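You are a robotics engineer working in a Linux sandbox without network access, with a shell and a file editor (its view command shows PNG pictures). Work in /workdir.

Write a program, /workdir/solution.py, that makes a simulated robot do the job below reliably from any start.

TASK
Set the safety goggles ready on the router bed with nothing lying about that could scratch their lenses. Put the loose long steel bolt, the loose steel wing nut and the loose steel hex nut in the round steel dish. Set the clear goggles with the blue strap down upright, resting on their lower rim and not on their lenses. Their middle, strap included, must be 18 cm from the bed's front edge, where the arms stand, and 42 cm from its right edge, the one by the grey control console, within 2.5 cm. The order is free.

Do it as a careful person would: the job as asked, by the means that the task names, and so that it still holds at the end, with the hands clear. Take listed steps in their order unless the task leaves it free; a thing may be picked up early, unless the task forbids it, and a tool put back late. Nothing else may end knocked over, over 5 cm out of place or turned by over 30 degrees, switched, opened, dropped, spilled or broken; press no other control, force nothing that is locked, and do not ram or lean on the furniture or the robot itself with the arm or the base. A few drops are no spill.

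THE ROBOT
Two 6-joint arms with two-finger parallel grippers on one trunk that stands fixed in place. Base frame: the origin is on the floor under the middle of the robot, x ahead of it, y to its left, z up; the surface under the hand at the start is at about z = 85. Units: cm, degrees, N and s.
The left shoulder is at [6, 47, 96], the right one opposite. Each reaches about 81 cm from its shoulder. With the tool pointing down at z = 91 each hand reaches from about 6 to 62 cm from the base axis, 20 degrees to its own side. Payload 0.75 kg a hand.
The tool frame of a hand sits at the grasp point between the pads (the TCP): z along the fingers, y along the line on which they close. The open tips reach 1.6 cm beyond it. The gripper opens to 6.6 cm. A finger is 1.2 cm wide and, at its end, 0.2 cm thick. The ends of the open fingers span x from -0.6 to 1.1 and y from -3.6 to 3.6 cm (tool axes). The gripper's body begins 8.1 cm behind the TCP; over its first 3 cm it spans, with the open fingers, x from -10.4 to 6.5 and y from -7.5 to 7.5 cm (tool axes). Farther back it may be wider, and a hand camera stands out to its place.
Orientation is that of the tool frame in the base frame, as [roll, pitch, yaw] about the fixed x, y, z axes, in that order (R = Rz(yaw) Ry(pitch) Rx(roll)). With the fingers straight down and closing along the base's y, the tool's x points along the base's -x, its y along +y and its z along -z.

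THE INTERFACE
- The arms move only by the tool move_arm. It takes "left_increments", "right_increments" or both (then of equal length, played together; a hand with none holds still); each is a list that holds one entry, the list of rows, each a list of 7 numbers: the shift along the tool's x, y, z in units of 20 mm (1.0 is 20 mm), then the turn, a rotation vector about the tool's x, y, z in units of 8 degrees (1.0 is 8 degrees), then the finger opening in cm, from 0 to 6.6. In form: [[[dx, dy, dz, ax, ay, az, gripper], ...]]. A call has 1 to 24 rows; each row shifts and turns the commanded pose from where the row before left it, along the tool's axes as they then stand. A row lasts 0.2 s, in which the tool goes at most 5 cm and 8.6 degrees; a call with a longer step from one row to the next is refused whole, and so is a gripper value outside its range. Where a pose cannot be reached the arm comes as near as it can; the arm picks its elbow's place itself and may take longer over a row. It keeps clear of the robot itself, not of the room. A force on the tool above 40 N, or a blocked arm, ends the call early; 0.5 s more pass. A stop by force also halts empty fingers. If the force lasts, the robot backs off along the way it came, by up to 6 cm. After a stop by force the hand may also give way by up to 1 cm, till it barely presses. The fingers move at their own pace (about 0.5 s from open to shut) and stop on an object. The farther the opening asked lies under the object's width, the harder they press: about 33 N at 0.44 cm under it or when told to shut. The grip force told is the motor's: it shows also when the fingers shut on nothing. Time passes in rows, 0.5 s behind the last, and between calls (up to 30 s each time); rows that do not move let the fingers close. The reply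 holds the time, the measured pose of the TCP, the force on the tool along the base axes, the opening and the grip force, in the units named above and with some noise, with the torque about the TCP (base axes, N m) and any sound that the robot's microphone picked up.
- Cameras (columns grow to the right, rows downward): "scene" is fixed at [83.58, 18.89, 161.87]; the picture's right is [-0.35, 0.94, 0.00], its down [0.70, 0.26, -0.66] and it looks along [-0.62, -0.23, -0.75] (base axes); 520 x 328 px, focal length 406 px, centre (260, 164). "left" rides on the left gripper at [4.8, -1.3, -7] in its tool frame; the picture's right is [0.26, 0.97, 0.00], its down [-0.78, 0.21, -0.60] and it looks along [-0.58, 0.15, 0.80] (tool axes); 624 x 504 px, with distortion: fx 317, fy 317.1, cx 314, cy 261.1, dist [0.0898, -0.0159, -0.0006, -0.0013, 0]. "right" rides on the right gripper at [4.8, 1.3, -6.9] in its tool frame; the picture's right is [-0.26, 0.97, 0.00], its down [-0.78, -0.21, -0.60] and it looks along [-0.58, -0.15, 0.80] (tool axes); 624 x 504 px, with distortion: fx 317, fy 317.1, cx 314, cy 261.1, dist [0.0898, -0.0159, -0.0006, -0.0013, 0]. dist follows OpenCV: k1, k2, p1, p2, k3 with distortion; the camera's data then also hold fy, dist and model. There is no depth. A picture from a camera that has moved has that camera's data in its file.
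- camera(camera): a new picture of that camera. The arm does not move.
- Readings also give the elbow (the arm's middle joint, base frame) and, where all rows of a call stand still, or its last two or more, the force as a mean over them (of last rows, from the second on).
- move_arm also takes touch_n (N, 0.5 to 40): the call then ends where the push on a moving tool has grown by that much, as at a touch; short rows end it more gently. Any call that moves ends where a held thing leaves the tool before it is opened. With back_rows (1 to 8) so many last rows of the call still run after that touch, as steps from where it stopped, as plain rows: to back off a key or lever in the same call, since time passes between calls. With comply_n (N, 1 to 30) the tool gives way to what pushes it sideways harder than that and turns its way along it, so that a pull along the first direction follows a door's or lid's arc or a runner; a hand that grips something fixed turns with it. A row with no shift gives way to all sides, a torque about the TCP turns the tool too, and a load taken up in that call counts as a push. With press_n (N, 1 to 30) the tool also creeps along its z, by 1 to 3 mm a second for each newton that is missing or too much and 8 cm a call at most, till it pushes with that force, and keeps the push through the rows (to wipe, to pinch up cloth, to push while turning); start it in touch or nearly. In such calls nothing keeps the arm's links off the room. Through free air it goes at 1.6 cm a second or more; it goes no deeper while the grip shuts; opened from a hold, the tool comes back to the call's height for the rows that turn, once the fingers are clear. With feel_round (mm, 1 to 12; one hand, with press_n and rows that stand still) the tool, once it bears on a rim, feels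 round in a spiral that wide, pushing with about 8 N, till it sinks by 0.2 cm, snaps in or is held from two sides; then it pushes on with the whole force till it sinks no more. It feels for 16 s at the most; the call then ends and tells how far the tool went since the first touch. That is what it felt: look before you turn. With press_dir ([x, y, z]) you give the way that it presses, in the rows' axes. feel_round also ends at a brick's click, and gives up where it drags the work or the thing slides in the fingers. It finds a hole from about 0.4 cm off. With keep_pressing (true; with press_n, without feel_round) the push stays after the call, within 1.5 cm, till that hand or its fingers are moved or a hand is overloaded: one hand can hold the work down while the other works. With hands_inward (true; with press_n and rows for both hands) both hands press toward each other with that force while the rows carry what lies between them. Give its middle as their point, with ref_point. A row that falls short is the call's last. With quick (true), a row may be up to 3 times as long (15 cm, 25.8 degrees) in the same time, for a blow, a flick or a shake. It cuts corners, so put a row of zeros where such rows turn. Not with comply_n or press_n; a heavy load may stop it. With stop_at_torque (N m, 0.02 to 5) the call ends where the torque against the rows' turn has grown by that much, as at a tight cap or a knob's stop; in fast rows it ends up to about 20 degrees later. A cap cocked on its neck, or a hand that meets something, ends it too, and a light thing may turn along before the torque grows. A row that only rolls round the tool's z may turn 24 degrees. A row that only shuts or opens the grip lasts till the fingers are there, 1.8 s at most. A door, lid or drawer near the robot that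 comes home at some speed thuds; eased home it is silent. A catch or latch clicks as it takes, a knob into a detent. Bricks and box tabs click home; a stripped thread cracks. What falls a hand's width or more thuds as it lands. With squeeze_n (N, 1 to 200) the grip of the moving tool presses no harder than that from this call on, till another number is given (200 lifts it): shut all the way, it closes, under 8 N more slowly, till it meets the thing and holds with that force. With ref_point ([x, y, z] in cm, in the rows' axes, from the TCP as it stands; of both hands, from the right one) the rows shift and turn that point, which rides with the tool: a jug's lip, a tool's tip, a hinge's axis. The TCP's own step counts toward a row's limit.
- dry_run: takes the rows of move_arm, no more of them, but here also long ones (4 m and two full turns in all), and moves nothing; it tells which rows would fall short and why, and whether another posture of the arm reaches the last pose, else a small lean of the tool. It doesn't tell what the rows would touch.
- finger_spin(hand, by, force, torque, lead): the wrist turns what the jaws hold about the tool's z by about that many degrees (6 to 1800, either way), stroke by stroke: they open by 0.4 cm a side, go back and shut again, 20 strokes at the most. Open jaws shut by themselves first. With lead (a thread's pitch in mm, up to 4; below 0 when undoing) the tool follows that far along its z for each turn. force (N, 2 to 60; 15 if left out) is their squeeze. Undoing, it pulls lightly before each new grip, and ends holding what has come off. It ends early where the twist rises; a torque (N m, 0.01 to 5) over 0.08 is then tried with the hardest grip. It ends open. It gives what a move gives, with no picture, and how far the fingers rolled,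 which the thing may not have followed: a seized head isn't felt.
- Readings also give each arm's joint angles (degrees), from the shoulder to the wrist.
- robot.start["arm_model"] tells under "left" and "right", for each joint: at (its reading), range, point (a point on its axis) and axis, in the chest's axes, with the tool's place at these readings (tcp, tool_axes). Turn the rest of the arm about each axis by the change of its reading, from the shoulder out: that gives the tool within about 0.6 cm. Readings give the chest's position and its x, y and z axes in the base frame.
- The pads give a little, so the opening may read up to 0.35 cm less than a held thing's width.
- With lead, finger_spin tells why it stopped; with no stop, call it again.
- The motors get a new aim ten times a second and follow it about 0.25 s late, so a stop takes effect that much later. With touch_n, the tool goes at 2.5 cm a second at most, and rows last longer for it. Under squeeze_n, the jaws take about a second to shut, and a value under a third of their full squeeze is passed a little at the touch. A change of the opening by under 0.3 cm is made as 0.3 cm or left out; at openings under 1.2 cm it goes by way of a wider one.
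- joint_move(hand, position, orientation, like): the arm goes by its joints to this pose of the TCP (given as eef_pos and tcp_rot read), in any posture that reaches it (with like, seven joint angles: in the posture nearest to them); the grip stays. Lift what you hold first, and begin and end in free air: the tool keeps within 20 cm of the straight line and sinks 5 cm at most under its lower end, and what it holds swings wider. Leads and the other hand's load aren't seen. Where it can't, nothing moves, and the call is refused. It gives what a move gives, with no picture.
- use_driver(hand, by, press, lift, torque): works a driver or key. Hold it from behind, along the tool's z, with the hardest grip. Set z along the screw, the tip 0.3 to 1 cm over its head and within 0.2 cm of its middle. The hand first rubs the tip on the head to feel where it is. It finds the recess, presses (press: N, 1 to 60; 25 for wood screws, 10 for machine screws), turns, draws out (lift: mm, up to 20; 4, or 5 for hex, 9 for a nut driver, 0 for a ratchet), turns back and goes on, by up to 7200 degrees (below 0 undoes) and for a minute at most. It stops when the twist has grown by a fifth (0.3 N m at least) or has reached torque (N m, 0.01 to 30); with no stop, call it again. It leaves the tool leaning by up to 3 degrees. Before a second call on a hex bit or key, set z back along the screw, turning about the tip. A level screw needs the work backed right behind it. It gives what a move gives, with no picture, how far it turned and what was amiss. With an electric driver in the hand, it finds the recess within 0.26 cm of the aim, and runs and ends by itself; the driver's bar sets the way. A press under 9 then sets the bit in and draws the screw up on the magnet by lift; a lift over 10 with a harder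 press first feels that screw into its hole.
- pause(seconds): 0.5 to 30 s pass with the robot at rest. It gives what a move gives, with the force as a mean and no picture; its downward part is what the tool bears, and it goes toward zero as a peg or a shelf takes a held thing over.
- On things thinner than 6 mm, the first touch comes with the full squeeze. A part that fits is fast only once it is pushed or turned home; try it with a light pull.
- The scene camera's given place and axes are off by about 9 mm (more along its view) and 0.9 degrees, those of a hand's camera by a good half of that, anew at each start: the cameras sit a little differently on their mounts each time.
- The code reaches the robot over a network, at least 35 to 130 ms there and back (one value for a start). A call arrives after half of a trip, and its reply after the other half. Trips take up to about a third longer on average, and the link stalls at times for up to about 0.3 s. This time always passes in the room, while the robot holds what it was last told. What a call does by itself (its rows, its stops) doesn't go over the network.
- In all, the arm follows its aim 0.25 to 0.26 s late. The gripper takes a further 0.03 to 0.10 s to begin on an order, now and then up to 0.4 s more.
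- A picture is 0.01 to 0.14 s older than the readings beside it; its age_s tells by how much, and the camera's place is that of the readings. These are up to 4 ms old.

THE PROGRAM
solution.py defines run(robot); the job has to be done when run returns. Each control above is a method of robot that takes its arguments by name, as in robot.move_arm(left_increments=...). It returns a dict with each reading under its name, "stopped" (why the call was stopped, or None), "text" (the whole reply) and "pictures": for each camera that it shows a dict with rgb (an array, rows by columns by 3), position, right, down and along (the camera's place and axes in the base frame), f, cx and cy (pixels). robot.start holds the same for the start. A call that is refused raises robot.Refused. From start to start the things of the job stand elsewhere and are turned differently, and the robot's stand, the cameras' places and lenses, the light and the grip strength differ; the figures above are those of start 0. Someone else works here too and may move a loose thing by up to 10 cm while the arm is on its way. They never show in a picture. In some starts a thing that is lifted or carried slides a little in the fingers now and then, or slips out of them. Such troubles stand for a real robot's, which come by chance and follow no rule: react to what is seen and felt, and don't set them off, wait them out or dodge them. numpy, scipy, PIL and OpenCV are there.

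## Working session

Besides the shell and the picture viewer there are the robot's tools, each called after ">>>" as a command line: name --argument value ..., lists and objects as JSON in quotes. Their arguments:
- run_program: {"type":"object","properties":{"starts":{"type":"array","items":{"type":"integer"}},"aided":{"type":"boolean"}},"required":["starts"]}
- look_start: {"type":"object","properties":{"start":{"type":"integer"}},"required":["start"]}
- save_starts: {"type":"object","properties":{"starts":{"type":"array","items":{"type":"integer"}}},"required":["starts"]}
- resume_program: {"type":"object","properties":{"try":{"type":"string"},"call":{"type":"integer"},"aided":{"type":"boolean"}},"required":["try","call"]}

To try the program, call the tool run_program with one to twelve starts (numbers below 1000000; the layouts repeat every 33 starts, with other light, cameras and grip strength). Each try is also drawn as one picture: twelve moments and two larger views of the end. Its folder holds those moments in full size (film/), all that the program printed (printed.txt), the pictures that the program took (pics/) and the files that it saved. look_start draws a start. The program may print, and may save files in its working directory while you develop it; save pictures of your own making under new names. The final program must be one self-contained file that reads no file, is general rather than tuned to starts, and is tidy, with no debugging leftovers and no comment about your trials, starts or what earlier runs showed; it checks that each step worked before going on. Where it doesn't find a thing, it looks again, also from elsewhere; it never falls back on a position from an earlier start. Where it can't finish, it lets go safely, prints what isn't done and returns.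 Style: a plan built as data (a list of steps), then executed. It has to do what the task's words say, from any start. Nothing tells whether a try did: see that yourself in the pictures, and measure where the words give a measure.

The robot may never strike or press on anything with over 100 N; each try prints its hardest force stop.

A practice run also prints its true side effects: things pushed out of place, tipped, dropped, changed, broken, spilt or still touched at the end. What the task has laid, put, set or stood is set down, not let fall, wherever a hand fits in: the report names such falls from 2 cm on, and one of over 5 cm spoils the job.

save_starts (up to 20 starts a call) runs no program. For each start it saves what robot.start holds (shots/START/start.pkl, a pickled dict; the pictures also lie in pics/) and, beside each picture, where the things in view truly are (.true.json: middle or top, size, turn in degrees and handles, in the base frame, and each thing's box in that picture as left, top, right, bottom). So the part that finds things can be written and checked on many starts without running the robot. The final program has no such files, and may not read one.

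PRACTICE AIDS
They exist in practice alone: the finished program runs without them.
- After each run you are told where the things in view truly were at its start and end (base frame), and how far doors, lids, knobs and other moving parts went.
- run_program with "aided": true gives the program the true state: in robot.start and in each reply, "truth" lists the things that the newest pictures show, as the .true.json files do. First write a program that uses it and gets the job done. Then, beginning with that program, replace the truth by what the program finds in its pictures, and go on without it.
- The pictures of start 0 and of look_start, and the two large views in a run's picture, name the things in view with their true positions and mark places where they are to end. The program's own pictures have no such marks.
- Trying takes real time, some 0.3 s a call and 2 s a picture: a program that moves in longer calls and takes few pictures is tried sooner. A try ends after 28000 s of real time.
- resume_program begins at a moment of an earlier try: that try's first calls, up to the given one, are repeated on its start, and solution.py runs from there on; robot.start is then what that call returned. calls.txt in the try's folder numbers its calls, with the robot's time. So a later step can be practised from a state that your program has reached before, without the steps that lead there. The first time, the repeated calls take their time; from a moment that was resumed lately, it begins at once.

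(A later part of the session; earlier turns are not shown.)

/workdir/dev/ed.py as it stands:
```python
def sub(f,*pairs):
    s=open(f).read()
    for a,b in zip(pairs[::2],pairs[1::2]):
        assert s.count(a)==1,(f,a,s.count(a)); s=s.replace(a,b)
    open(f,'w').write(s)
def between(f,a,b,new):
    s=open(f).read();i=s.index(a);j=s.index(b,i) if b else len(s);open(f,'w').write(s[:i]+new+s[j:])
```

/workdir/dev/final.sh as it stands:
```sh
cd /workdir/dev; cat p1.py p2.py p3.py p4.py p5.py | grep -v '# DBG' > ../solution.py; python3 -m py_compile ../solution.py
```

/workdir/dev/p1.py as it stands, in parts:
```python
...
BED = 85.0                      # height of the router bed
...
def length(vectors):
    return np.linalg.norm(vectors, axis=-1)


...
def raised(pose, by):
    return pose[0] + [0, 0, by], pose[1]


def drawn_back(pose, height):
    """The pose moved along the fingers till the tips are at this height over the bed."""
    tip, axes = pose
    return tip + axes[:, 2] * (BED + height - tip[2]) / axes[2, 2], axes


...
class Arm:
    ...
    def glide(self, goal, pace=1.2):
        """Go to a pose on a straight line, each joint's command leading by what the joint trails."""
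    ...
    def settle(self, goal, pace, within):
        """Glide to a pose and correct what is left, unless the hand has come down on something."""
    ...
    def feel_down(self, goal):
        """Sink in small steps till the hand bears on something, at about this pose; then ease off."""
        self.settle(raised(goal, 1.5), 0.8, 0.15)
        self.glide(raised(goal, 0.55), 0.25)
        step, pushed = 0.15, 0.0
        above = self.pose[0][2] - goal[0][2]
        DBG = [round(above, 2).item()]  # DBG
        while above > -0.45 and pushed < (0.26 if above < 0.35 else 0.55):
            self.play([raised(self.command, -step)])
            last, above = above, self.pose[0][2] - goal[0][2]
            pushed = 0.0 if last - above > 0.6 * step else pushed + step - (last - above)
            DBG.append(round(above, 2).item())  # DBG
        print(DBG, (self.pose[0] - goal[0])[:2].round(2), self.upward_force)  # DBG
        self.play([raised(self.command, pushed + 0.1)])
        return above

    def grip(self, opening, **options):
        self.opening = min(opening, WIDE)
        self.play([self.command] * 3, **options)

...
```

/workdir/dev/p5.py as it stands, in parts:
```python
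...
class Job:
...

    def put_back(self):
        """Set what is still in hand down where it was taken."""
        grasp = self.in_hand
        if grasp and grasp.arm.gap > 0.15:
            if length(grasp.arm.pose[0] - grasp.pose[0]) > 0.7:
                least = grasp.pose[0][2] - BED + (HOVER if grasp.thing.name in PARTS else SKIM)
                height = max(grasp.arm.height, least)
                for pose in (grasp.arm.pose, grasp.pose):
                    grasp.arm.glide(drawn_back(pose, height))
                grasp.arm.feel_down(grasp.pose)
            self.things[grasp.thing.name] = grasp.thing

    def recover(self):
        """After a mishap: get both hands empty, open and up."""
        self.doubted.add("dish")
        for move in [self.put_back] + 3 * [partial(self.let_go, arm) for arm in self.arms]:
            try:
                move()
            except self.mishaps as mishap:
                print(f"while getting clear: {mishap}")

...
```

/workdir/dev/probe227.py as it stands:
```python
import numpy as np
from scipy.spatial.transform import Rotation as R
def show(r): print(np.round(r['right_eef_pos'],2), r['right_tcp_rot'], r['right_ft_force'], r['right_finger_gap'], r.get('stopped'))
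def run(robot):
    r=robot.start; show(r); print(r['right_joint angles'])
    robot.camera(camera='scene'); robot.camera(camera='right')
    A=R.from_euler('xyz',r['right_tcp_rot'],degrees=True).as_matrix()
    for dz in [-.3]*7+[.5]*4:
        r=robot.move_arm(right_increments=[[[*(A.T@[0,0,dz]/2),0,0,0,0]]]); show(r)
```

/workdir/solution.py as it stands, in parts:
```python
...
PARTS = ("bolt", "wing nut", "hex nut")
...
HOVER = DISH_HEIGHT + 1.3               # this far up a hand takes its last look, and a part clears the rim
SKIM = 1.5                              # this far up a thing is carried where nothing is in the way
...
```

>>> resume_program --try "018_start227" --call 164

```text
start 227: the program ran to its end; ended at 240 s after 13 calls; force stops 1, the hardest at 42 N; side effects: goggles is still touched; picture: runs/019_start227/film.png
truly, at the start (base frame, cm): bolt middle [42.5, 35.9, 85.9], turned 177.0 degrees; steel parts dish middle [32.6, 12.2, 87.1], turned -96.0 degrees; wing nut middle [44.4, 10.8, 86.0], turned 134.0 degrees; nut middle [44.9, 31.6, 85.4], turned 92.0 degrees; safety goggles middle [37.0, -8.0, 88.7], turned 0.0 degrees; router bed front strip top [34.8, 6.0, 85.0], turned -90.0 degrees; wing nut middle [55.9, 22.1, 87.6], turned -90.0 degrees; hold-down clamp middle [56.1, 22.1, 86.0], turned 91.0 degrees; locating pin middle [51.0, -7.5, 87.6], turned -90.0 degrees; clamp bolt middle [55.9, 22.1, 86.3], turned -90.0 degrees; locating pin middle [54.0, -7.5, 87.6], turned -90.0 degrees; tool setter pad middle [52.0, -14.0, 86.8], slid to -0.0 (shut 0.0, open 0.3); tool setter middle [52.0, -14.0, 85.8], turned -90.0 degrees; pin block middle [55.5, -7.5, 86.0], turned -90.0 degrees; locating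 pin middle [57.0, -7.5, 87.6], turned -90.0 degrees; engraving router bit middle [53.8, -20.5, 87.3], turned -90.0 degrees
truly, at the end (base frame, cm): bolt middle [30.7, 9.9, 87.3], turned 139.0 degrees; steel parts dish middle [32.6, 12.2, 87.1], turned -96.0 degrees; wing nut middle [34.0, 14.8, 87.4], turned 135.0 degrees; nut middle [35.2, 10.7, 86.8], turned 6.0 degrees; safety goggles middle [39.9, -25.0, 88.8], turned 2.0 degrees; router bed front strip top [34.8, 6.0, 85.0], turned -90.0 degrees; left jog key middle [54.5, -37.6, 90.3], slid to -0.0 (shut 0.0, open 0.3); down jog key middle [51.6, -45.8, 90.3], slid to -0.0 (shut 0.0, open 0.3); collet spanner middle [57.3, -29.8, 85.2], turned 0.0 degrees; back jog key middle [57.0, -40.3, 90.3], slid to -0.0 (shut 0.0, open 0.3); tool setter middle [52.0, -14.0, 85.8], turned -90.0 degrees; home key middle [59.9, -40.3, 90.3], slid to -0.0 (shut 0.0, open 0.3); program dial middle [53.5, -51.5, 90.9], turned to 180.0 degrees (shut 0.0, open 180.0); pin block middle [55.5, -7.5, 86.0], turned -90.0 degrees; pause key middle [60.8, -52.2, 90.3], slid to -0.0 (shut 0.0, open 0.3); sign blank middle [77.8, -15.3, 85.6], turned -90.0 degrees
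truly, parts that move: tool setter pad slides from 0 (shut) to 3 (open) mm: -0 at the start, -0 to -0 on the way, -0 at the end; home key slides from 0 (shut) to 3 (open) mm: -0 at the start, -0 to -0 on the way, -0 at the end; left jog key slides from 0 (shut) to 3 (open) mm: -0 at the start, -0 to -0 on the way, -0 at the end; down jog key slides from 0 (shut) to 3 (open) mm: -0 at the start, -0 to -0 on the way, -0 at the end; back jog key slides from 0 (shut) to 3 (open) mm: -0 at the start, -0 to -0 on the way, -0 at the end; program dial turns from 0 (shut) to 180 (open) degrees: 180 at the start, 180 to 180 on the way, 180 at the end; pause key slides from 0 (shut) to 3 (open) mm: -0 at the start, -0 to -0 on the way, -0 at the end
[ 40.32 -30.86  92.97] [178.9, 0.3, 175.8] [-0.9, -0.1, 28.3] 4.22 None
[24.8, 8.1, 0.0, 105.3, 0.9, 65.8, 28.5]
[ 40.41 -30.83  92.83] [178.8, 0.8, 175.9] [0.8, 0.2, 32.7] 4.22 None
[ 40.43 -30.83  92.81] [178.8, 0.9, 175.9] [1.3, 0.2, 37.6] 4.22 None
[ 40.44 -30.78  92.81] [178.6, 1.0, 175.9] [-5.2, -1.4, -0.9] 4.22 stopped in row 1 (right hand): the force on the tool passed its limit at 42 N (the readings are from after the stop); the commanded pose is now the measured one
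[ 40.5  -30.74  92.79] [178.4, 1.1, 175.9] [4.5, 3.2, 6.2] 4.22 None
[ 40.62 -30.72  92.79] [178.3, 1.5, 175.9] [4.6, 2.9, 11.2] 4.22 None
[ 40.67 -30.71  92.78] [178.2, 1.6, 175.9] [4.5, 2.6, 15.9] 4.22 None
[ 40.78 -30.66  92.76] [178.0, 2.1, 175.9] [5.9, 2.8, 19.4] 4.22 None
[ 40.77 -30.66  92.76] [178.0, 2.1, 175.9] [1.7, 2.5, 11.0] 4.22 None
[ 40.65 -30.68  92.77] [178.0, 1.8, 175.7] [-0.1, 1.3, 1.8] 4.22 None
[ 40.34 -30.79  92.82] [178.5, 0.8, 175.6] [-4.1, -2.0, -4.0] 4.22 None
[ 40.21 -30.92  92.97] [178.9, 0.2, 175.8] [-6.1, -2.7, -6.8] 4.22 None
```

```bash
cd /workdir; cp solution.py dev/probe227.py; cp dev/final_v1.py solution.py; ls -t runs | head -2
```

```text
019_start227
018_start215
```

```bash
cd /workdir; ls runs/019_start227/pics | tr '\n' ' '; python3 -c "
import cv2,glob,numpy as np
a=cv2.imread(sorted(glob.glob('runs/019_start227/pics/*scene.png'))[-1]);b=cv2.imread(sorted(glob.glob('runs/019_start227/pics/*right.png'))[-1])
a=cv2.resize(a[160:328,0:240],None,fx=2,fy=2,interpolation=cv2.INTER_CUBIC);b=cv2.resize(b,(416,336))
cv2.imwrite('dev/o.png',np.uint8(255*(np.hstack([a,b])/255)**.7))"; head -5 dev/probe227.py > solution.py
```

```text
192_scene.json 192_scene.png 193_right.json 193_right.png 
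```

View /workdir/dev/o.png

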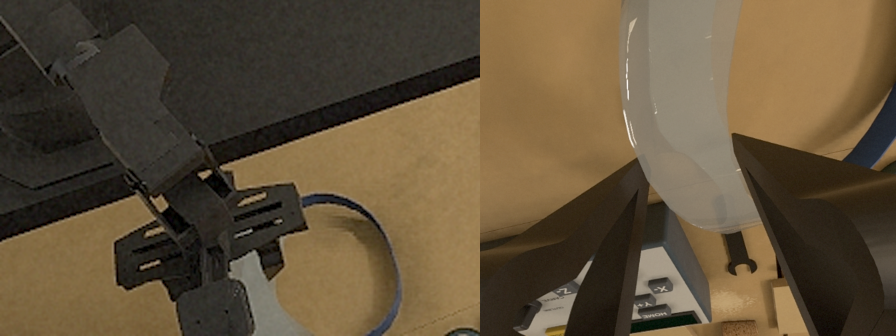

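>>> resume_program --try "018_start227" --call 152

```text
start 227: the program ran to its end; ended at 217 s after 0 calls; force stops 0; side effects: goggles is still touched; picture: runs/020_start227/film.png
truly, at the start (base frame, cm): bolt middle [42.5, 35.9, 85.9], turned 177.0 degrees; steel parts dish middle [32.6, 12.2, 87.1], turned -96.0 degrees; wing nut middle [44.4, 10.8, 86.0], turned 134.0 degrees; nut middle [44.9, 31.6, 85.4], turned 92.0 degrees; safety goggles middle [37.0, -8.0, 88.7], turned 0.0 degrees; router bed front strip top [34.8, 6.0, 85.0], turned -90.0 degrees; wing nut middle [55.9, 22.1, 87.6], turned -90.0 degrees; hold-down clamp middle [56.1, 22.1, 86.0], turned 91.0 degrees; locating pin middle [51.0, -7.5, 87.6], turned -90.0 degrees; clamp bolt middle [55.9, 22.1, 86.3], turned -90.0 degrees; locating pin middle [54.0, -7.5, 87.6], turned -90.0 degrees; tool setter pad middle [52.0, -14.0, 86.8], slid to -0.0 (shut 0.0, open 0.3); tool setter middle [52.0, -14.0, 85.8], turned -90.0 degrees; pin block middle [55.5, -7.5, 86.0], turned -90.0 degrees; locating pin middle [57.0, -7.5, 87.6], turned -90.0 degrees; engraving router bit middle [53.8, -20.5, 87.3], turned -90.0 degrees
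truly, at the end (base frame, cm): bolt middle [30.7, 9.9, 87.3], turned 139.0 degrees; steel parts dish middle [32.6, 12.2, 87.1], turned -96.0 degrees; wing nut middle [34.0, 14.8, 87.4], turned 135.0 degrees; nut middle [35.2, 10.7, 86.8], turned 6.0 degrees; safety goggles middle [37.0, -7.9, 88.7], turned 0.0 degrees; router bed front strip top [34.8, 6.0, 85.0], turned -90.0 degrees; tool setter pad middle [52.0, -14.0, 86.8], slid to -0.0 (shut 0.0, open 0.3); tool setter middle [52.0, -14.0, 85.8], turned -90.0 degrees; engraving router bit middle [53.8, -20.5, 87.3], turned -90.0 degrees; bit rack middle [55.2, -20.5, 86.0], turned -90.0 degrees; pin block middle [55.5, -7.5, 86.0], turned -90.0 degrees; ball-nose router bit middle [56.6, -20.5, 87.3], turned -90.0 degrees; fine router bit middle [59.4, -20.5, 87.3], turned -90.0 degrees; collet spanner middle [57.3, -29.8, 85.2], turned 0.0 degrees; marker pen middle [64.4, -17.8, 85.9], turned -84.0 degrees; wing nut middle [55.9, 22.1, 87.6], turned -90.0 degrees
truly, parts that move: tool setter pad slides from 0 (shut) to 3 (open) mm: -0 at the start, -0 to -0 on the way, -0 at the end; home key slides from 0 (shut) to 3 (open) mm: -0 at the start, -0 to -0 on the way, -0 at the end
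[ 37.21 -14.09  91.72] [-179.9, -1.9, 176.1] [-2.2, -1.1, 3.9] 4.25 None
[45.9, 23.4, 0.0, 85.0, 1.5, 73.0, 49.3]
```

>>> resume_program --try "018_start227" --call 160

```text
start 227: the program ran to its end; ended at 228 s after 0 calls; force stops 0; side effects: goggles is still touched; picture: runs/021_start227/film.png
truly, at the start (base frame, cm): bolt middle [42.5, 35.9, 85.9], turned 177.0 degrees; steel parts dish middle [32.6, 12.2, 87.1], turned -96.0 degrees; wing nut middle [44.4, 10.8, 86.0], turned 134.0 degrees; nut middle [44.9, 31.6, 85.4], turned 92.0 degrees; safety goggles middle [37.0, -8.0, 88.7], turned 0.0 degrees; router bed front strip top [34.8, 6.0, 85.0], turned -90.0 degrees; wing nut middle [55.9, 22.1, 87.6], turned -90.0 degrees; hold-down clamp middle [56.1, 22.1, 86.0], turned 91.0 degrees; locating pin middle [51.0, -7.5, 87.6], turned -90.0 degrees; clamp bolt middle [55.9, 22.1, 86.3], turned -90.0 degrees; locating pin middle [54.0, -7.5, 87.6], turned -90.0 degrees; tool setter pad middle [52.0, -14.0, 86.8], slid to -0.0 (shut 0.0, open 0.3); tool setter middle [52.0, -14.0, 85.8], turned -90.0 degrees; pin block middle [55.5, -7.5, 86.0], turned -90.0 degrees; locating pin middle [57.0, -7.5, 87.6], turned -90.0 degrees; engraving router bit middle [53.8, -20.5, 87.3], turned -90.0 degrees
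truly, at the end (base frame, cm): bolt middle [30.7, 9.9, 87.3], turned 139.0 degrees; steel parts dish middle [32.6, 12.2, 87.1], turned -96.0 degrees; wing nut middle [34.0, 14.8, 87.4], turned 135.0 degrees; nut middle [35.2, 10.7, 86.8], turned 6.0 degrees; safety goggles middle [39.8, -25.0, 88.8], turned 1.0 degrees; router bed front strip top [34.8, 6.0, 85.0], turned -90.0 degrees; forward jog key middle [52.0, -40.3, 90.3], slid to -0.0 (shut 0.0, open 0.3); left jog key middle [54.5, -37.6, 90.3], slid to -0.0 (shut 0.0, open 0.3); collet spanner middle [57.3, -29.8, 85.2], turned 0.0 degrees; down jog key middle [51.6, -45.8, 90.3], slid to -0.0 (shut 0.0, open 0.3); back jog key middle [57.0, -40.3, 90.3], slid to -0.0 (shut 0.0, open 0.3); tool setter middle [52.0, -14.0, 85.8], turned -90.0 degrees; home key middle [59.9, -40.3, 90.3], slid to -0.0 (shut 0.0, open 0.3); program dial middle [53.5, -51.5, 90.9], turned to 180.0 degrees (shut 0.0, open 180.0); pin block middle [55.5, -7.5, 86.0], turned -90.0 degrees; pause key middle [60.8, -52.2, 90.3], slid to -0.0 (shut 0.0, open 0.3)
truly, parts that move: tool setter pad slides from 0 (shut) to 3 (open) mm: -0 at the start, -0 to -0 on the way, -0 at the end; forward jog key slides from 0 (shut) to 3 (open) mm: -0 at the start, -0 to -0 on the way, -0 at the end; left jog key slides from 0 (shut) to 3 (open) mm: -0 at the start, -0 to -0 on the way, -0 at the end; right jog key slides from 0 (shut) to 3 (open) mm: -0 at the start, -0 to -0 on the way, -0 at the end; back jog key slides from 0 (shut) to 3 (open) mm: -0 at the start, -0 to -0 on the way, -0 at the end; down jog key slides from 0 (shut) to 3 (open) mm: -0 at the start, -0 to -0 on the way, -0 at the end; home key slides from 0 (shut) to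 3 (open) mm: -0 at the start, -0 to -0 on the way, -0 at the end; program dial turns from 0 (shut) to 180 (open) degrees: 180 at the start, 180 to 180 on the way, 180 at the end
[ 40.05 -30.98  92.  ] [179.9, -1.6, 175.9] [5.1, 1.4, 9.1] 4.22 None
[24.7, 9.6, 0.0, 105.2, 0.9, 66.5, 28.4]
```

```bash
cd /workdir; cp dev/final_v1.py solution.py; grep -h -A1 " lift " runs/01[0-6]*/dbg.txt | grep '\[' | awk '{print $NF}' | sort -n | tr '\n' ' '; echo; grep -h -B3 -A3 "^[0-9]* \[" runs/01[0-6]*/dbg.txt | grep "^[0-9]* \[" | awk '{print $NF}' | sort -n | awk '{a[NR]=$1}END{print NR,a[1],a[int(NR*.5)],a[int(NR*.9)],a[int(NR*.97)],a[NR]}'
```

```text
7.7 9.1 10.7 11.2 11.4 11.5 11.6 11.6 12.4 12.6 13.1 13.5 13.7 13.8 14.1 14.5 14.7 14.9 15.1 15.1 15.2 15.5 15.7 15.8 15.8 16.0 16.2 16.5 16.7 17.2 17.4 17.4 17.5 17.5 17.5 17.6 17.6 18.4 19.4 19.9 24.8 29.7 31.3 
397 -1.8 13.5 17.4 19.7 38.3
```

```bash
cd /workdir; grep "^[0-9]* \[" runs/01[0-6]*/dbg.txt | awk '$NF>22' | cut -c6-170; cat dev/tr.py | head -20
```

```text
010_start0/dbg.txt:88 [0.55, 0.4, 0.24, 0.09, -0.05, -0.18, -0.18, -0.18] [ 0.05 -0.03] 27.2
010_start8/dbg.txt:92 [0.56, 0.43, 0.29, 0.15, 0.0, -0.15, -0.25, -0.26, -0.26] [ 0.17 -0.07] 23.3
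011_start16/dbg.txt:175 [1.15, 1.07, 1.01, 0.97, 0.9, 0.83, 0.72, 0.61, 0.56, 0.56, 0.57, 0.54, 0.53] [0.52 0.1 ] 31.3
011_start20/dbg.txt:192 [1.22, 1.14, 1.12, 1.05, 1.0, 0.92, 0.92] [0.3  0.09] 24.8
012_start27/dbg.txt:165 [1.77, 1.77, 1.78, 1.77, 1.77] [0.23 0.17] 38.3
012_start31/dbg.txt:87 [0.53, 0.41, 0.32, 0.17, 0.12, 0.12, 0.12] [ 0.15 -0.04] 23.6
014_start1/dbg.txt:453 [1.23, 1.21, 1.11, 1.09, 1.01, 0.99, 0.95, 0.87, 0.82] [0.32 0.08] 29.7
from ld import *
arms,V,T,log=loadrun(sys.argv[1]);a0,a1=int(sys.argv[2]),int(sys.argv[3])
A={a.side:a for a in arms}
for i,(n,k,r) in list(enumerate(log))[a0:a1 or None]:
    if n=='camera': print(i,n,k);continue
    s=k.get('hand') or ('left' if 'left_increments' in k else 'right');a=A[s];a.reply=r
    rows=np.array(k.get(s+'_increments',[[[0]*7]])[0])
    print(i,n[:5],s[0],len(rows),rows[:,:3].sum(0)*2,'g%.1f'%rows[-1,6],'tip',a.pose[0],'F',np.array(r[s+'_ft_force']),r[s+'_finger_gap'],r[s+'_grasp_force'],(r['stopped'] or '')[:90])
```

```bash
cd /workdir/dev; python3 tr.py 012_start27 150 168 | cut -c1-110; python3 tr.py 011_start16 155 165 | cut -c1-110
```

```text
150 move_ r 4 [-0.13 -0.15  2.89] g6.6 tip [ 36.8  -18.51  93.08] F [0.9 3.4 5.4] 6.6 0.1 
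151 move_ r 7 [0.03 0.05 2.48] g6.6 tip [ 36.71 -18.5   90.6 ] F [0.8 2.  6. ] 6.6 0.1 
152 move_ r 3 [0. 0. 0.] g0.0 tip [ 36.71 -18.49  90.47] F [2.9 3.6 7.7] 4.21 13.2 
153 move_ r 2 [-0.21  0.24 -3.46] g0.0 tip [ 36.83 -18.61  91.96] F [ 2.2 -0.1 -8.6] 4.21 13.3 
154 move_ r 18 [ -1.27 -17.44   0.74] g0.0 tip [ 36.94 -19.57  92.4 ] F [ 0.7 -0.5  4.6] 2.15 9.7 stopped in r
155 move_ r 1 [-0.  0. -0.] g0.0 tip [ 36.95 -19.59  92.45] F [ 0.  -1.1  4.9] 1.66 10.6 
156 move_ r 1 [ 0.14  1.44 -0.36] g0.0 tip [ 36.92 -18.09  92.87] F [ -9.6 -11.2  -3.4] 0.0 0.5 
157 move_ r 2 [-0.06 -0.5   0.84] g0.0 tip [ 36.95 -18.27  92.43] F [-3.2 -2.1  2.6] 0.0 0.8 
158 move_ r 1 [ 0.27 -0.28  0.33] g0.0 tip [ 36.89 -18.35  92.39] F [11.1 11.3 13.5] 0.0 0.6 
159 move_ r 1 [ 0.25 -0.06  0.29] g0.0 tip [ 36.78 -18.45  92.39] F [12.1 11.3 15.6] 0.0 0.3 
160 move_ r 5 [-0.09  0.16  1.24] g0.0 tip [ 36.83 -18.43  92.37] F [ 4.   3.7 29.7] 0.0 0.0 
161 move_ r 1 [-0.    0.    0.15] g0.0 tip [ 36.84 -18.4   92.37] F [ 3.7  3.2 34.1] 0.0 0.2 
162 move_ r 1 [-0.    0.    0.15] g0.0 tip [ 36.91 -18.39  92.38] F [ 3.5  2.4 34.5] 0.0 0.6 
163 move_ r 1 [-0.    0.    0.15] g0.0 tip [ 36.92 -18.37  92.37] F [ 4.5  5.3 36.3] 0.0 0.0 
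164 move_ r 1 [-0.    0.    0.15] g0.0 tip [ 36.94 -18.34  92.37] F [ 3.9  3.6 38.3] 0.0 0.8 
165 move_ r 1 [ 0.02 -0.02 -0.7 ] g0.0 tip [ 36.92 -18.34  92.38] F [ 1.7  0.  24.1] 0.0 0.1 
166 move_ r 3 [0. 0. 0.] g0.8 tip [ 36.82 -18.28  92.39] F [-5.3 -4.1 17.1] 0.75 0.1 
167 move_ r 7 [ -0.72   0.42 -10.35] g0.8 tip [ 36.8  -18.4   99.14] F [ 0.5  1.1 -8.4] 0.79 0.0 
155 move_ r 4 [ 0.25 -0.1   4.23] g6.6 tip [ 36.48 -24.2   93.16] F [0.7 0.  5.8] 6.59 0.1 
156 move_ r 7 [-0.19 -0.31  2.65] g6.6 tip [ 36.46 -24.16  90.57] F [ 1.6 -0.3  6.4] 6.59 0.0 
157 move_ r 3 [0. 0. 0.] g0.0 tip [ 36.47 -24.15  90.35] F [ 1.9 -0.3  5. ] 4.21 15.9 
158 move_ r 2 [-0.09  0.45 -3.29] g0.0 tip [ 36.54 -24.09  91.92] F [  0.9   0.3 -10.1] 4.21 15.9 
159 move_ r 18 [ -2.53 -17.22  -0.85] g0.0 tip [ 37.52 -41.3   92.18] F [13.6  3.3 -1.3] 4.18 17.1 
160 move_ r 2 [-2.28  0.06  0.76] g0.0 tip [ 39.53 -41.32  92.13] F [-12.8  -0.8  -3.1] 4.18 16.2 
161 move_ r 1 [0.06 0.21 0.07] g0.0 tip [ 39.62 -41.32  92.13] F [-12.2  -2.9  -2.9] 4.18 16.3 
162 move_ r 5 [ 0.36 -0.07  1.36] g0.0 tip [ 39.68 -41.26  91.72] F [ 5.9 -1.5 20.1] 4.18 14.8 
163 move_ r 1 [ 0.   -0.01  0.15] g0.0 tip [ 39.72 -41.25  91.64] F [ 3.1 -1.3 20.5] 4.21 15.1 
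164 move_ r 1 [ 0.   -0.01  0.15] g0.0 tip [ 39.69 -41.26  91.58] F [ 4.2 -1.6 21.8] 4.21 14.9 
```

```bash
cd /workdir; head -5 dev/probe227.py > solution.py; echo "    print(r['text'][:120])" >> solution.py
```

```text
(no output)
```

>>> resume_program --try "018_start227" --call 162

```text
start 227: the program ran to its end; ended at 229 s after 0 calls; force stops 0; side effects: goggles is still touched; picture: runs/022_start227/film.png
truly, at the start (base frame, cm): bolt middle [42.5, 35.9, 85.9], turned 177.0 degrees; steel parts dish middle [32.6, 12.2, 87.1], turned -96.0 degrees; wing nut middle [44.4, 10.8, 86.0], turned 134.0 degrees; nut middle [44.9, 31.6, 85.4], turned 92.0 degrees; safety goggles middle [37.0, -8.0, 88.7], turned 0.0 degrees; router bed front strip top [34.8, 6.0, 85.0], turned -90.0 degrees; wing nut middle [55.9, 22.1, 87.6], turned -90.0 degrees; hold-down clamp middle [56.1, 22.1, 86.0], turned 91.0 degrees; locating pin middle [51.0, -7.5, 87.6], turned -90.0 degrees; clamp bolt middle [55.9, 22.1, 86.3], turned -90.0 degrees; locating pin middle [54.0, -7.5, 87.6], turned -90.0 degrees; tool setter pad middle [52.0, -14.0, 86.8], slid to -0.0 (shut 0.0, open 0.3); tool setter middle [52.0, -14.0, 85.8], turned -90.0 degrees; pin block middle [55.5, -7.5, 86.0], turned -90.0 degrees; locating pin middle [57.0, -7.5, 87.6], turned -90.0 degrees; engraving router bit middle [53.8, -20.5, 87.3], turned -90.0 degrees
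truly, at the end (base frame, cm): bolt middle [30.7, 9.9, 87.3], turned 139.0 degrees; steel parts dish middle [32.6, 12.2, 87.1], turned -96.0 degrees; wing nut middle [34.0, 14.8, 87.4], turned 135.0 degrees; nut middle [35.2, 10.7, 86.8], turned 6.0 degrees; safety goggles middle [39.9, -25.0, 88.8], turned 0.0 degrees; router bed front strip top [34.8, 6.0, 85.0], turned -90.0 degrees; forward jog key middle [52.0, -40.3, 90.3], slid to -0.0 (shut 0.0, open 0.3); left jog key middle [54.5, -37.6, 90.3], slid to -0.0 (shut 0.0, open 0.3); collet spanner middle [57.3, -29.8, 85.2], turned 0.0 degrees; down jog key middle [51.6, -45.8, 90.3], slid to -0.0 (shut 0.0, open 0.3); back jog key middle [57.0, -40.3, 90.3], slid to -0.0 (shut 0.0, open 0.3); tool setter middle [52.0, -14.0, 85.8], turned -90.0 degrees; home key middle [59.9, -40.3, 90.3], slid to -0.0 (shut 0.0, open 0.3); program dial middle [53.5, -51.5, 90.9], turned to 180.0 degrees (shut 0.0, open 180.0); pin block middle [55.5, -7.5, 86.0], turned -90.0 degrees; pause key middle [60.8, -52.2, 90.3], slid to -0.0 (shut 0.0, open 0.3)
truly, parts that move: tool setter pad slides from 0 (shut) to 3 (open) mm: -0 at the start, -0 to -0 on the way, -0 at the end; forward jog key slides from 0 (shut) to 3 (open) mm: -0 at the start, -0 to -0 on the way, -0 at the end; left jog key slides from 0 (shut) to 3 (open) mm: -0 at the start, -0 to -0 on the way, -0 at the end; down jog key slides from 0 (shut) to 3 (open) mm: -0 at the start, -0 to -0 on the way, -0 at the end; back jog key slides from 0 (shut) to 3 (open) mm: -0 at the start, -0 to -0 on the way, -0 at the end; home key slides from 0 (shut) to 3 (open) mm: -0 at the start, -0 to -0 on the way, -0 at the end; program dial turns from 0 (shut) to 180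 (open) degrees: 180 at the start, 180 to 180 on the way, 180 at the end; pause key slides from 0 (shut) to 3 (open) mm: -0 at the start, -0 to -0 on the way, -0 at the end
[ 40.12 -30.93  91.96] [179.8, -1.3, 175.9] [2.2, 0.9, 11.2] 4.22 None
[24.8, 9.6, 0.0, 105.3, 0.9, 66.2, 28.4]
time_s: 229.1
left_eef_pos: [33.04, 52.0, 110.87]
left_tcp_rot: [179.8, -1.9, -177.9]
left_ft_force: [13.1, 0.9, 6.1]
le
```

>>> resume_program --try "018_start227" --call 168

```text
start 227: the program ran to its end; ended at 234 s after 0 calls; force stops 0; side effects: goggles is still touched; picture: runs/023_start227/film.png
truly, at the start (base frame, cm): bolt middle [42.5, 35.9, 85.9], turned 177.0 degrees; steel parts dish middle [32.6, 12.2, 87.1], turned -96.0 degrees; wing nut middle [44.4, 10.8, 86.0], turned 134.0 degrees; nut middle [44.9, 31.6, 85.4], turned 92.0 degrees; safety goggles middle [37.0, -8.0, 88.7], turned 0.0 degrees; router bed front strip top [34.8, 6.0, 85.0], turned -90.0 degrees; wing nut middle [55.9, 22.1, 87.6], turned -90.0 degrees; hold-down clamp middle [56.1, 22.1, 86.0], turned 91.0 degrees; locating pin middle [51.0, -7.5, 87.6], turned -90.0 degrees; clamp bolt middle [55.9, 22.1, 86.3], turned -90.0 degrees; locating pin middle [54.0, -7.5, 87.6], turned -90.0 degrees; tool setter pad middle [52.0, -14.0, 86.8], slid to -0.0 (shut 0.0, open 0.3); tool setter middle [52.0, -14.0, 85.8], turned -90.0 degrees; pin block middle [55.5, -7.5, 86.0], turned -90.0 degrees; locating pin middle [57.0, -7.5, 87.6], turned -90.0 degrees; engraving router bit middle [53.8, -20.5, 87.3], turned -90.0 degrees
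truly, at the end (base frame, cm): bolt middle [30.7, 9.9, 87.3], turned 139.0 degrees; steel parts dish middle [32.6, 12.2, 87.1], turned -96.0 degrees; wing nut middle [34.0, 14.8, 87.4], turned 135.0 degrees; nut middle [35.2, 10.7, 86.8], turned 6.0 degrees; safety goggles middle [40.1, -24.8, 88.7], turned 3.0 degrees; router bed front strip top [34.8, 6.0, 85.0], turned -90.0 degrees; left jog key middle [54.5, -37.6, 90.3], slid to -0.0 (shut 0.0, open 0.3); collet spanner middle [57.3, -29.8, 85.2], turned 0.0 degrees; down jog key middle [51.6, -45.8, 90.3], slid to -0.0 (shut 0.0, open 0.3); back jog key middle [57.0, -40.3, 90.3], slid to -0.0 (shut 0.0, open 0.3); tool setter middle [52.0, -14.0, 85.8], turned -90.0 degrees; home key middle [59.9, -40.3, 90.3], slid to -0.0 (shut 0.0, open 0.3); program dial middle [53.5, -51.5, 90.9], turned to 180.0 degrees (shut 0.0, open 180.0); pin block middle [55.5, -7.5, 86.0], turned -90.0 degrees; pause key middle [60.8, -52.2, 90.3], slid to -0.0 (shut 0.0, open 0.3); sign blank middle [77.8, -15.3, 85.6], turned -90.0 degrees
truly, parts that move: tool setter pad slides from 0 (shut) to 3 (open) mm: -0 at the start, -0 to -0 on the way, -0 at the end; left jog key slides from 0 (shut) to 3 (open) mm: -0 at the start, -0 to -0 on the way, -0 at the end; down jog key slides from 0 (shut) to 3 (open) mm: -0 at the start, -0 to -0 on the way, -0 at the end; back jog key slides from 0 (shut) to 3 (open) mm: -0 at the start, -0 to -0 on the way, -0 at the end; home key slides from 0 (shut) to 3 (open) mm: -0 at the start, -0 to -0 on the way, -0 at the end; program dial turns from 0 (shut) to 180 (open) degrees: 180 at the start, 180 to 180 on the way, 180 at the end; pause key slides from 0 (shut) to 3 (open) mm: -0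 at the start, -0 to -0 on the way, -0 at the end
[ 40.42 -30.81  92.8 ] [178.9, 1.0, 175.9] [3.0, 0.6, 37.0] 4.22 None
[24.9, 8.1, 0.0, 105.7, 0.6, 64.9, 28.8]
time_s: 234.3
left_eef_pos: [33.04, 52.0, 110.87]
left_tcp_rot: [179.8, -1.9, -177.9]
left_ft_force: [13.0, 0.9, 6.0]
le
```

```bash
cd /workdir; cp dev/final_v1.py solution.py
```

```text
(no output)
```

```bash
cd /workdir/dev && python3 - <<'EOF'
from ed import *
sub('p1.py',
'''        self.settle(raised(goal, 1.5), 0.8, 0.15)
        self.glide(raised(goal, 0.55), 0.25)
''','''        def load_rests():
            return self.opening == 0 and self.upward_force > 24

        self.settle(raised(goal, 1.5), 0.8, 0.15)
        if not load_rests():
            self.glide(raised(goal, 0.55), 0.25)
''',
"pushed < (0.26 if above < 0.35 else 0.55):","pushed < (0.26 if above < 0.35 else 0.55) and not load_rests():")
between('p5.py','    def put_back(self):','    def recover(self):','''    def put_back(self):
        """Let the fingers come to rest; what they still hold is set down where it was taken."""
        grasp = self.in_hand
        if grasp is None or grasp.arm.opening > 0:
            return
        arm = grasp.arm
        arm.grip(0)
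        if arm.gap > 0.15:
            if length(arm.pose[0] - grasp.pose[0]) > 0.7:
                lift = HOVER if grasp.thing.name in PARTS else SKIM
                height = max(arm.height, grasp.pose[0][2] - BED + lift)
                for pose in (arm.pose, grasp.pose):
                    arm.glide(drawn_back(pose, height))
                arm.feel_down(grasp.pose)
            self.things[grasp.thing.name] = grasp.thing

''')
EOF
sh final.sh; awk 'length>110' ../solution.py; diff final_v1.py ../solution.py | grep -c '^[<>]'; md5sum ../solution.py
```

```text
28
ffd8bc603665b3b44d8dbac1962a5c2e  ../solution.py
```

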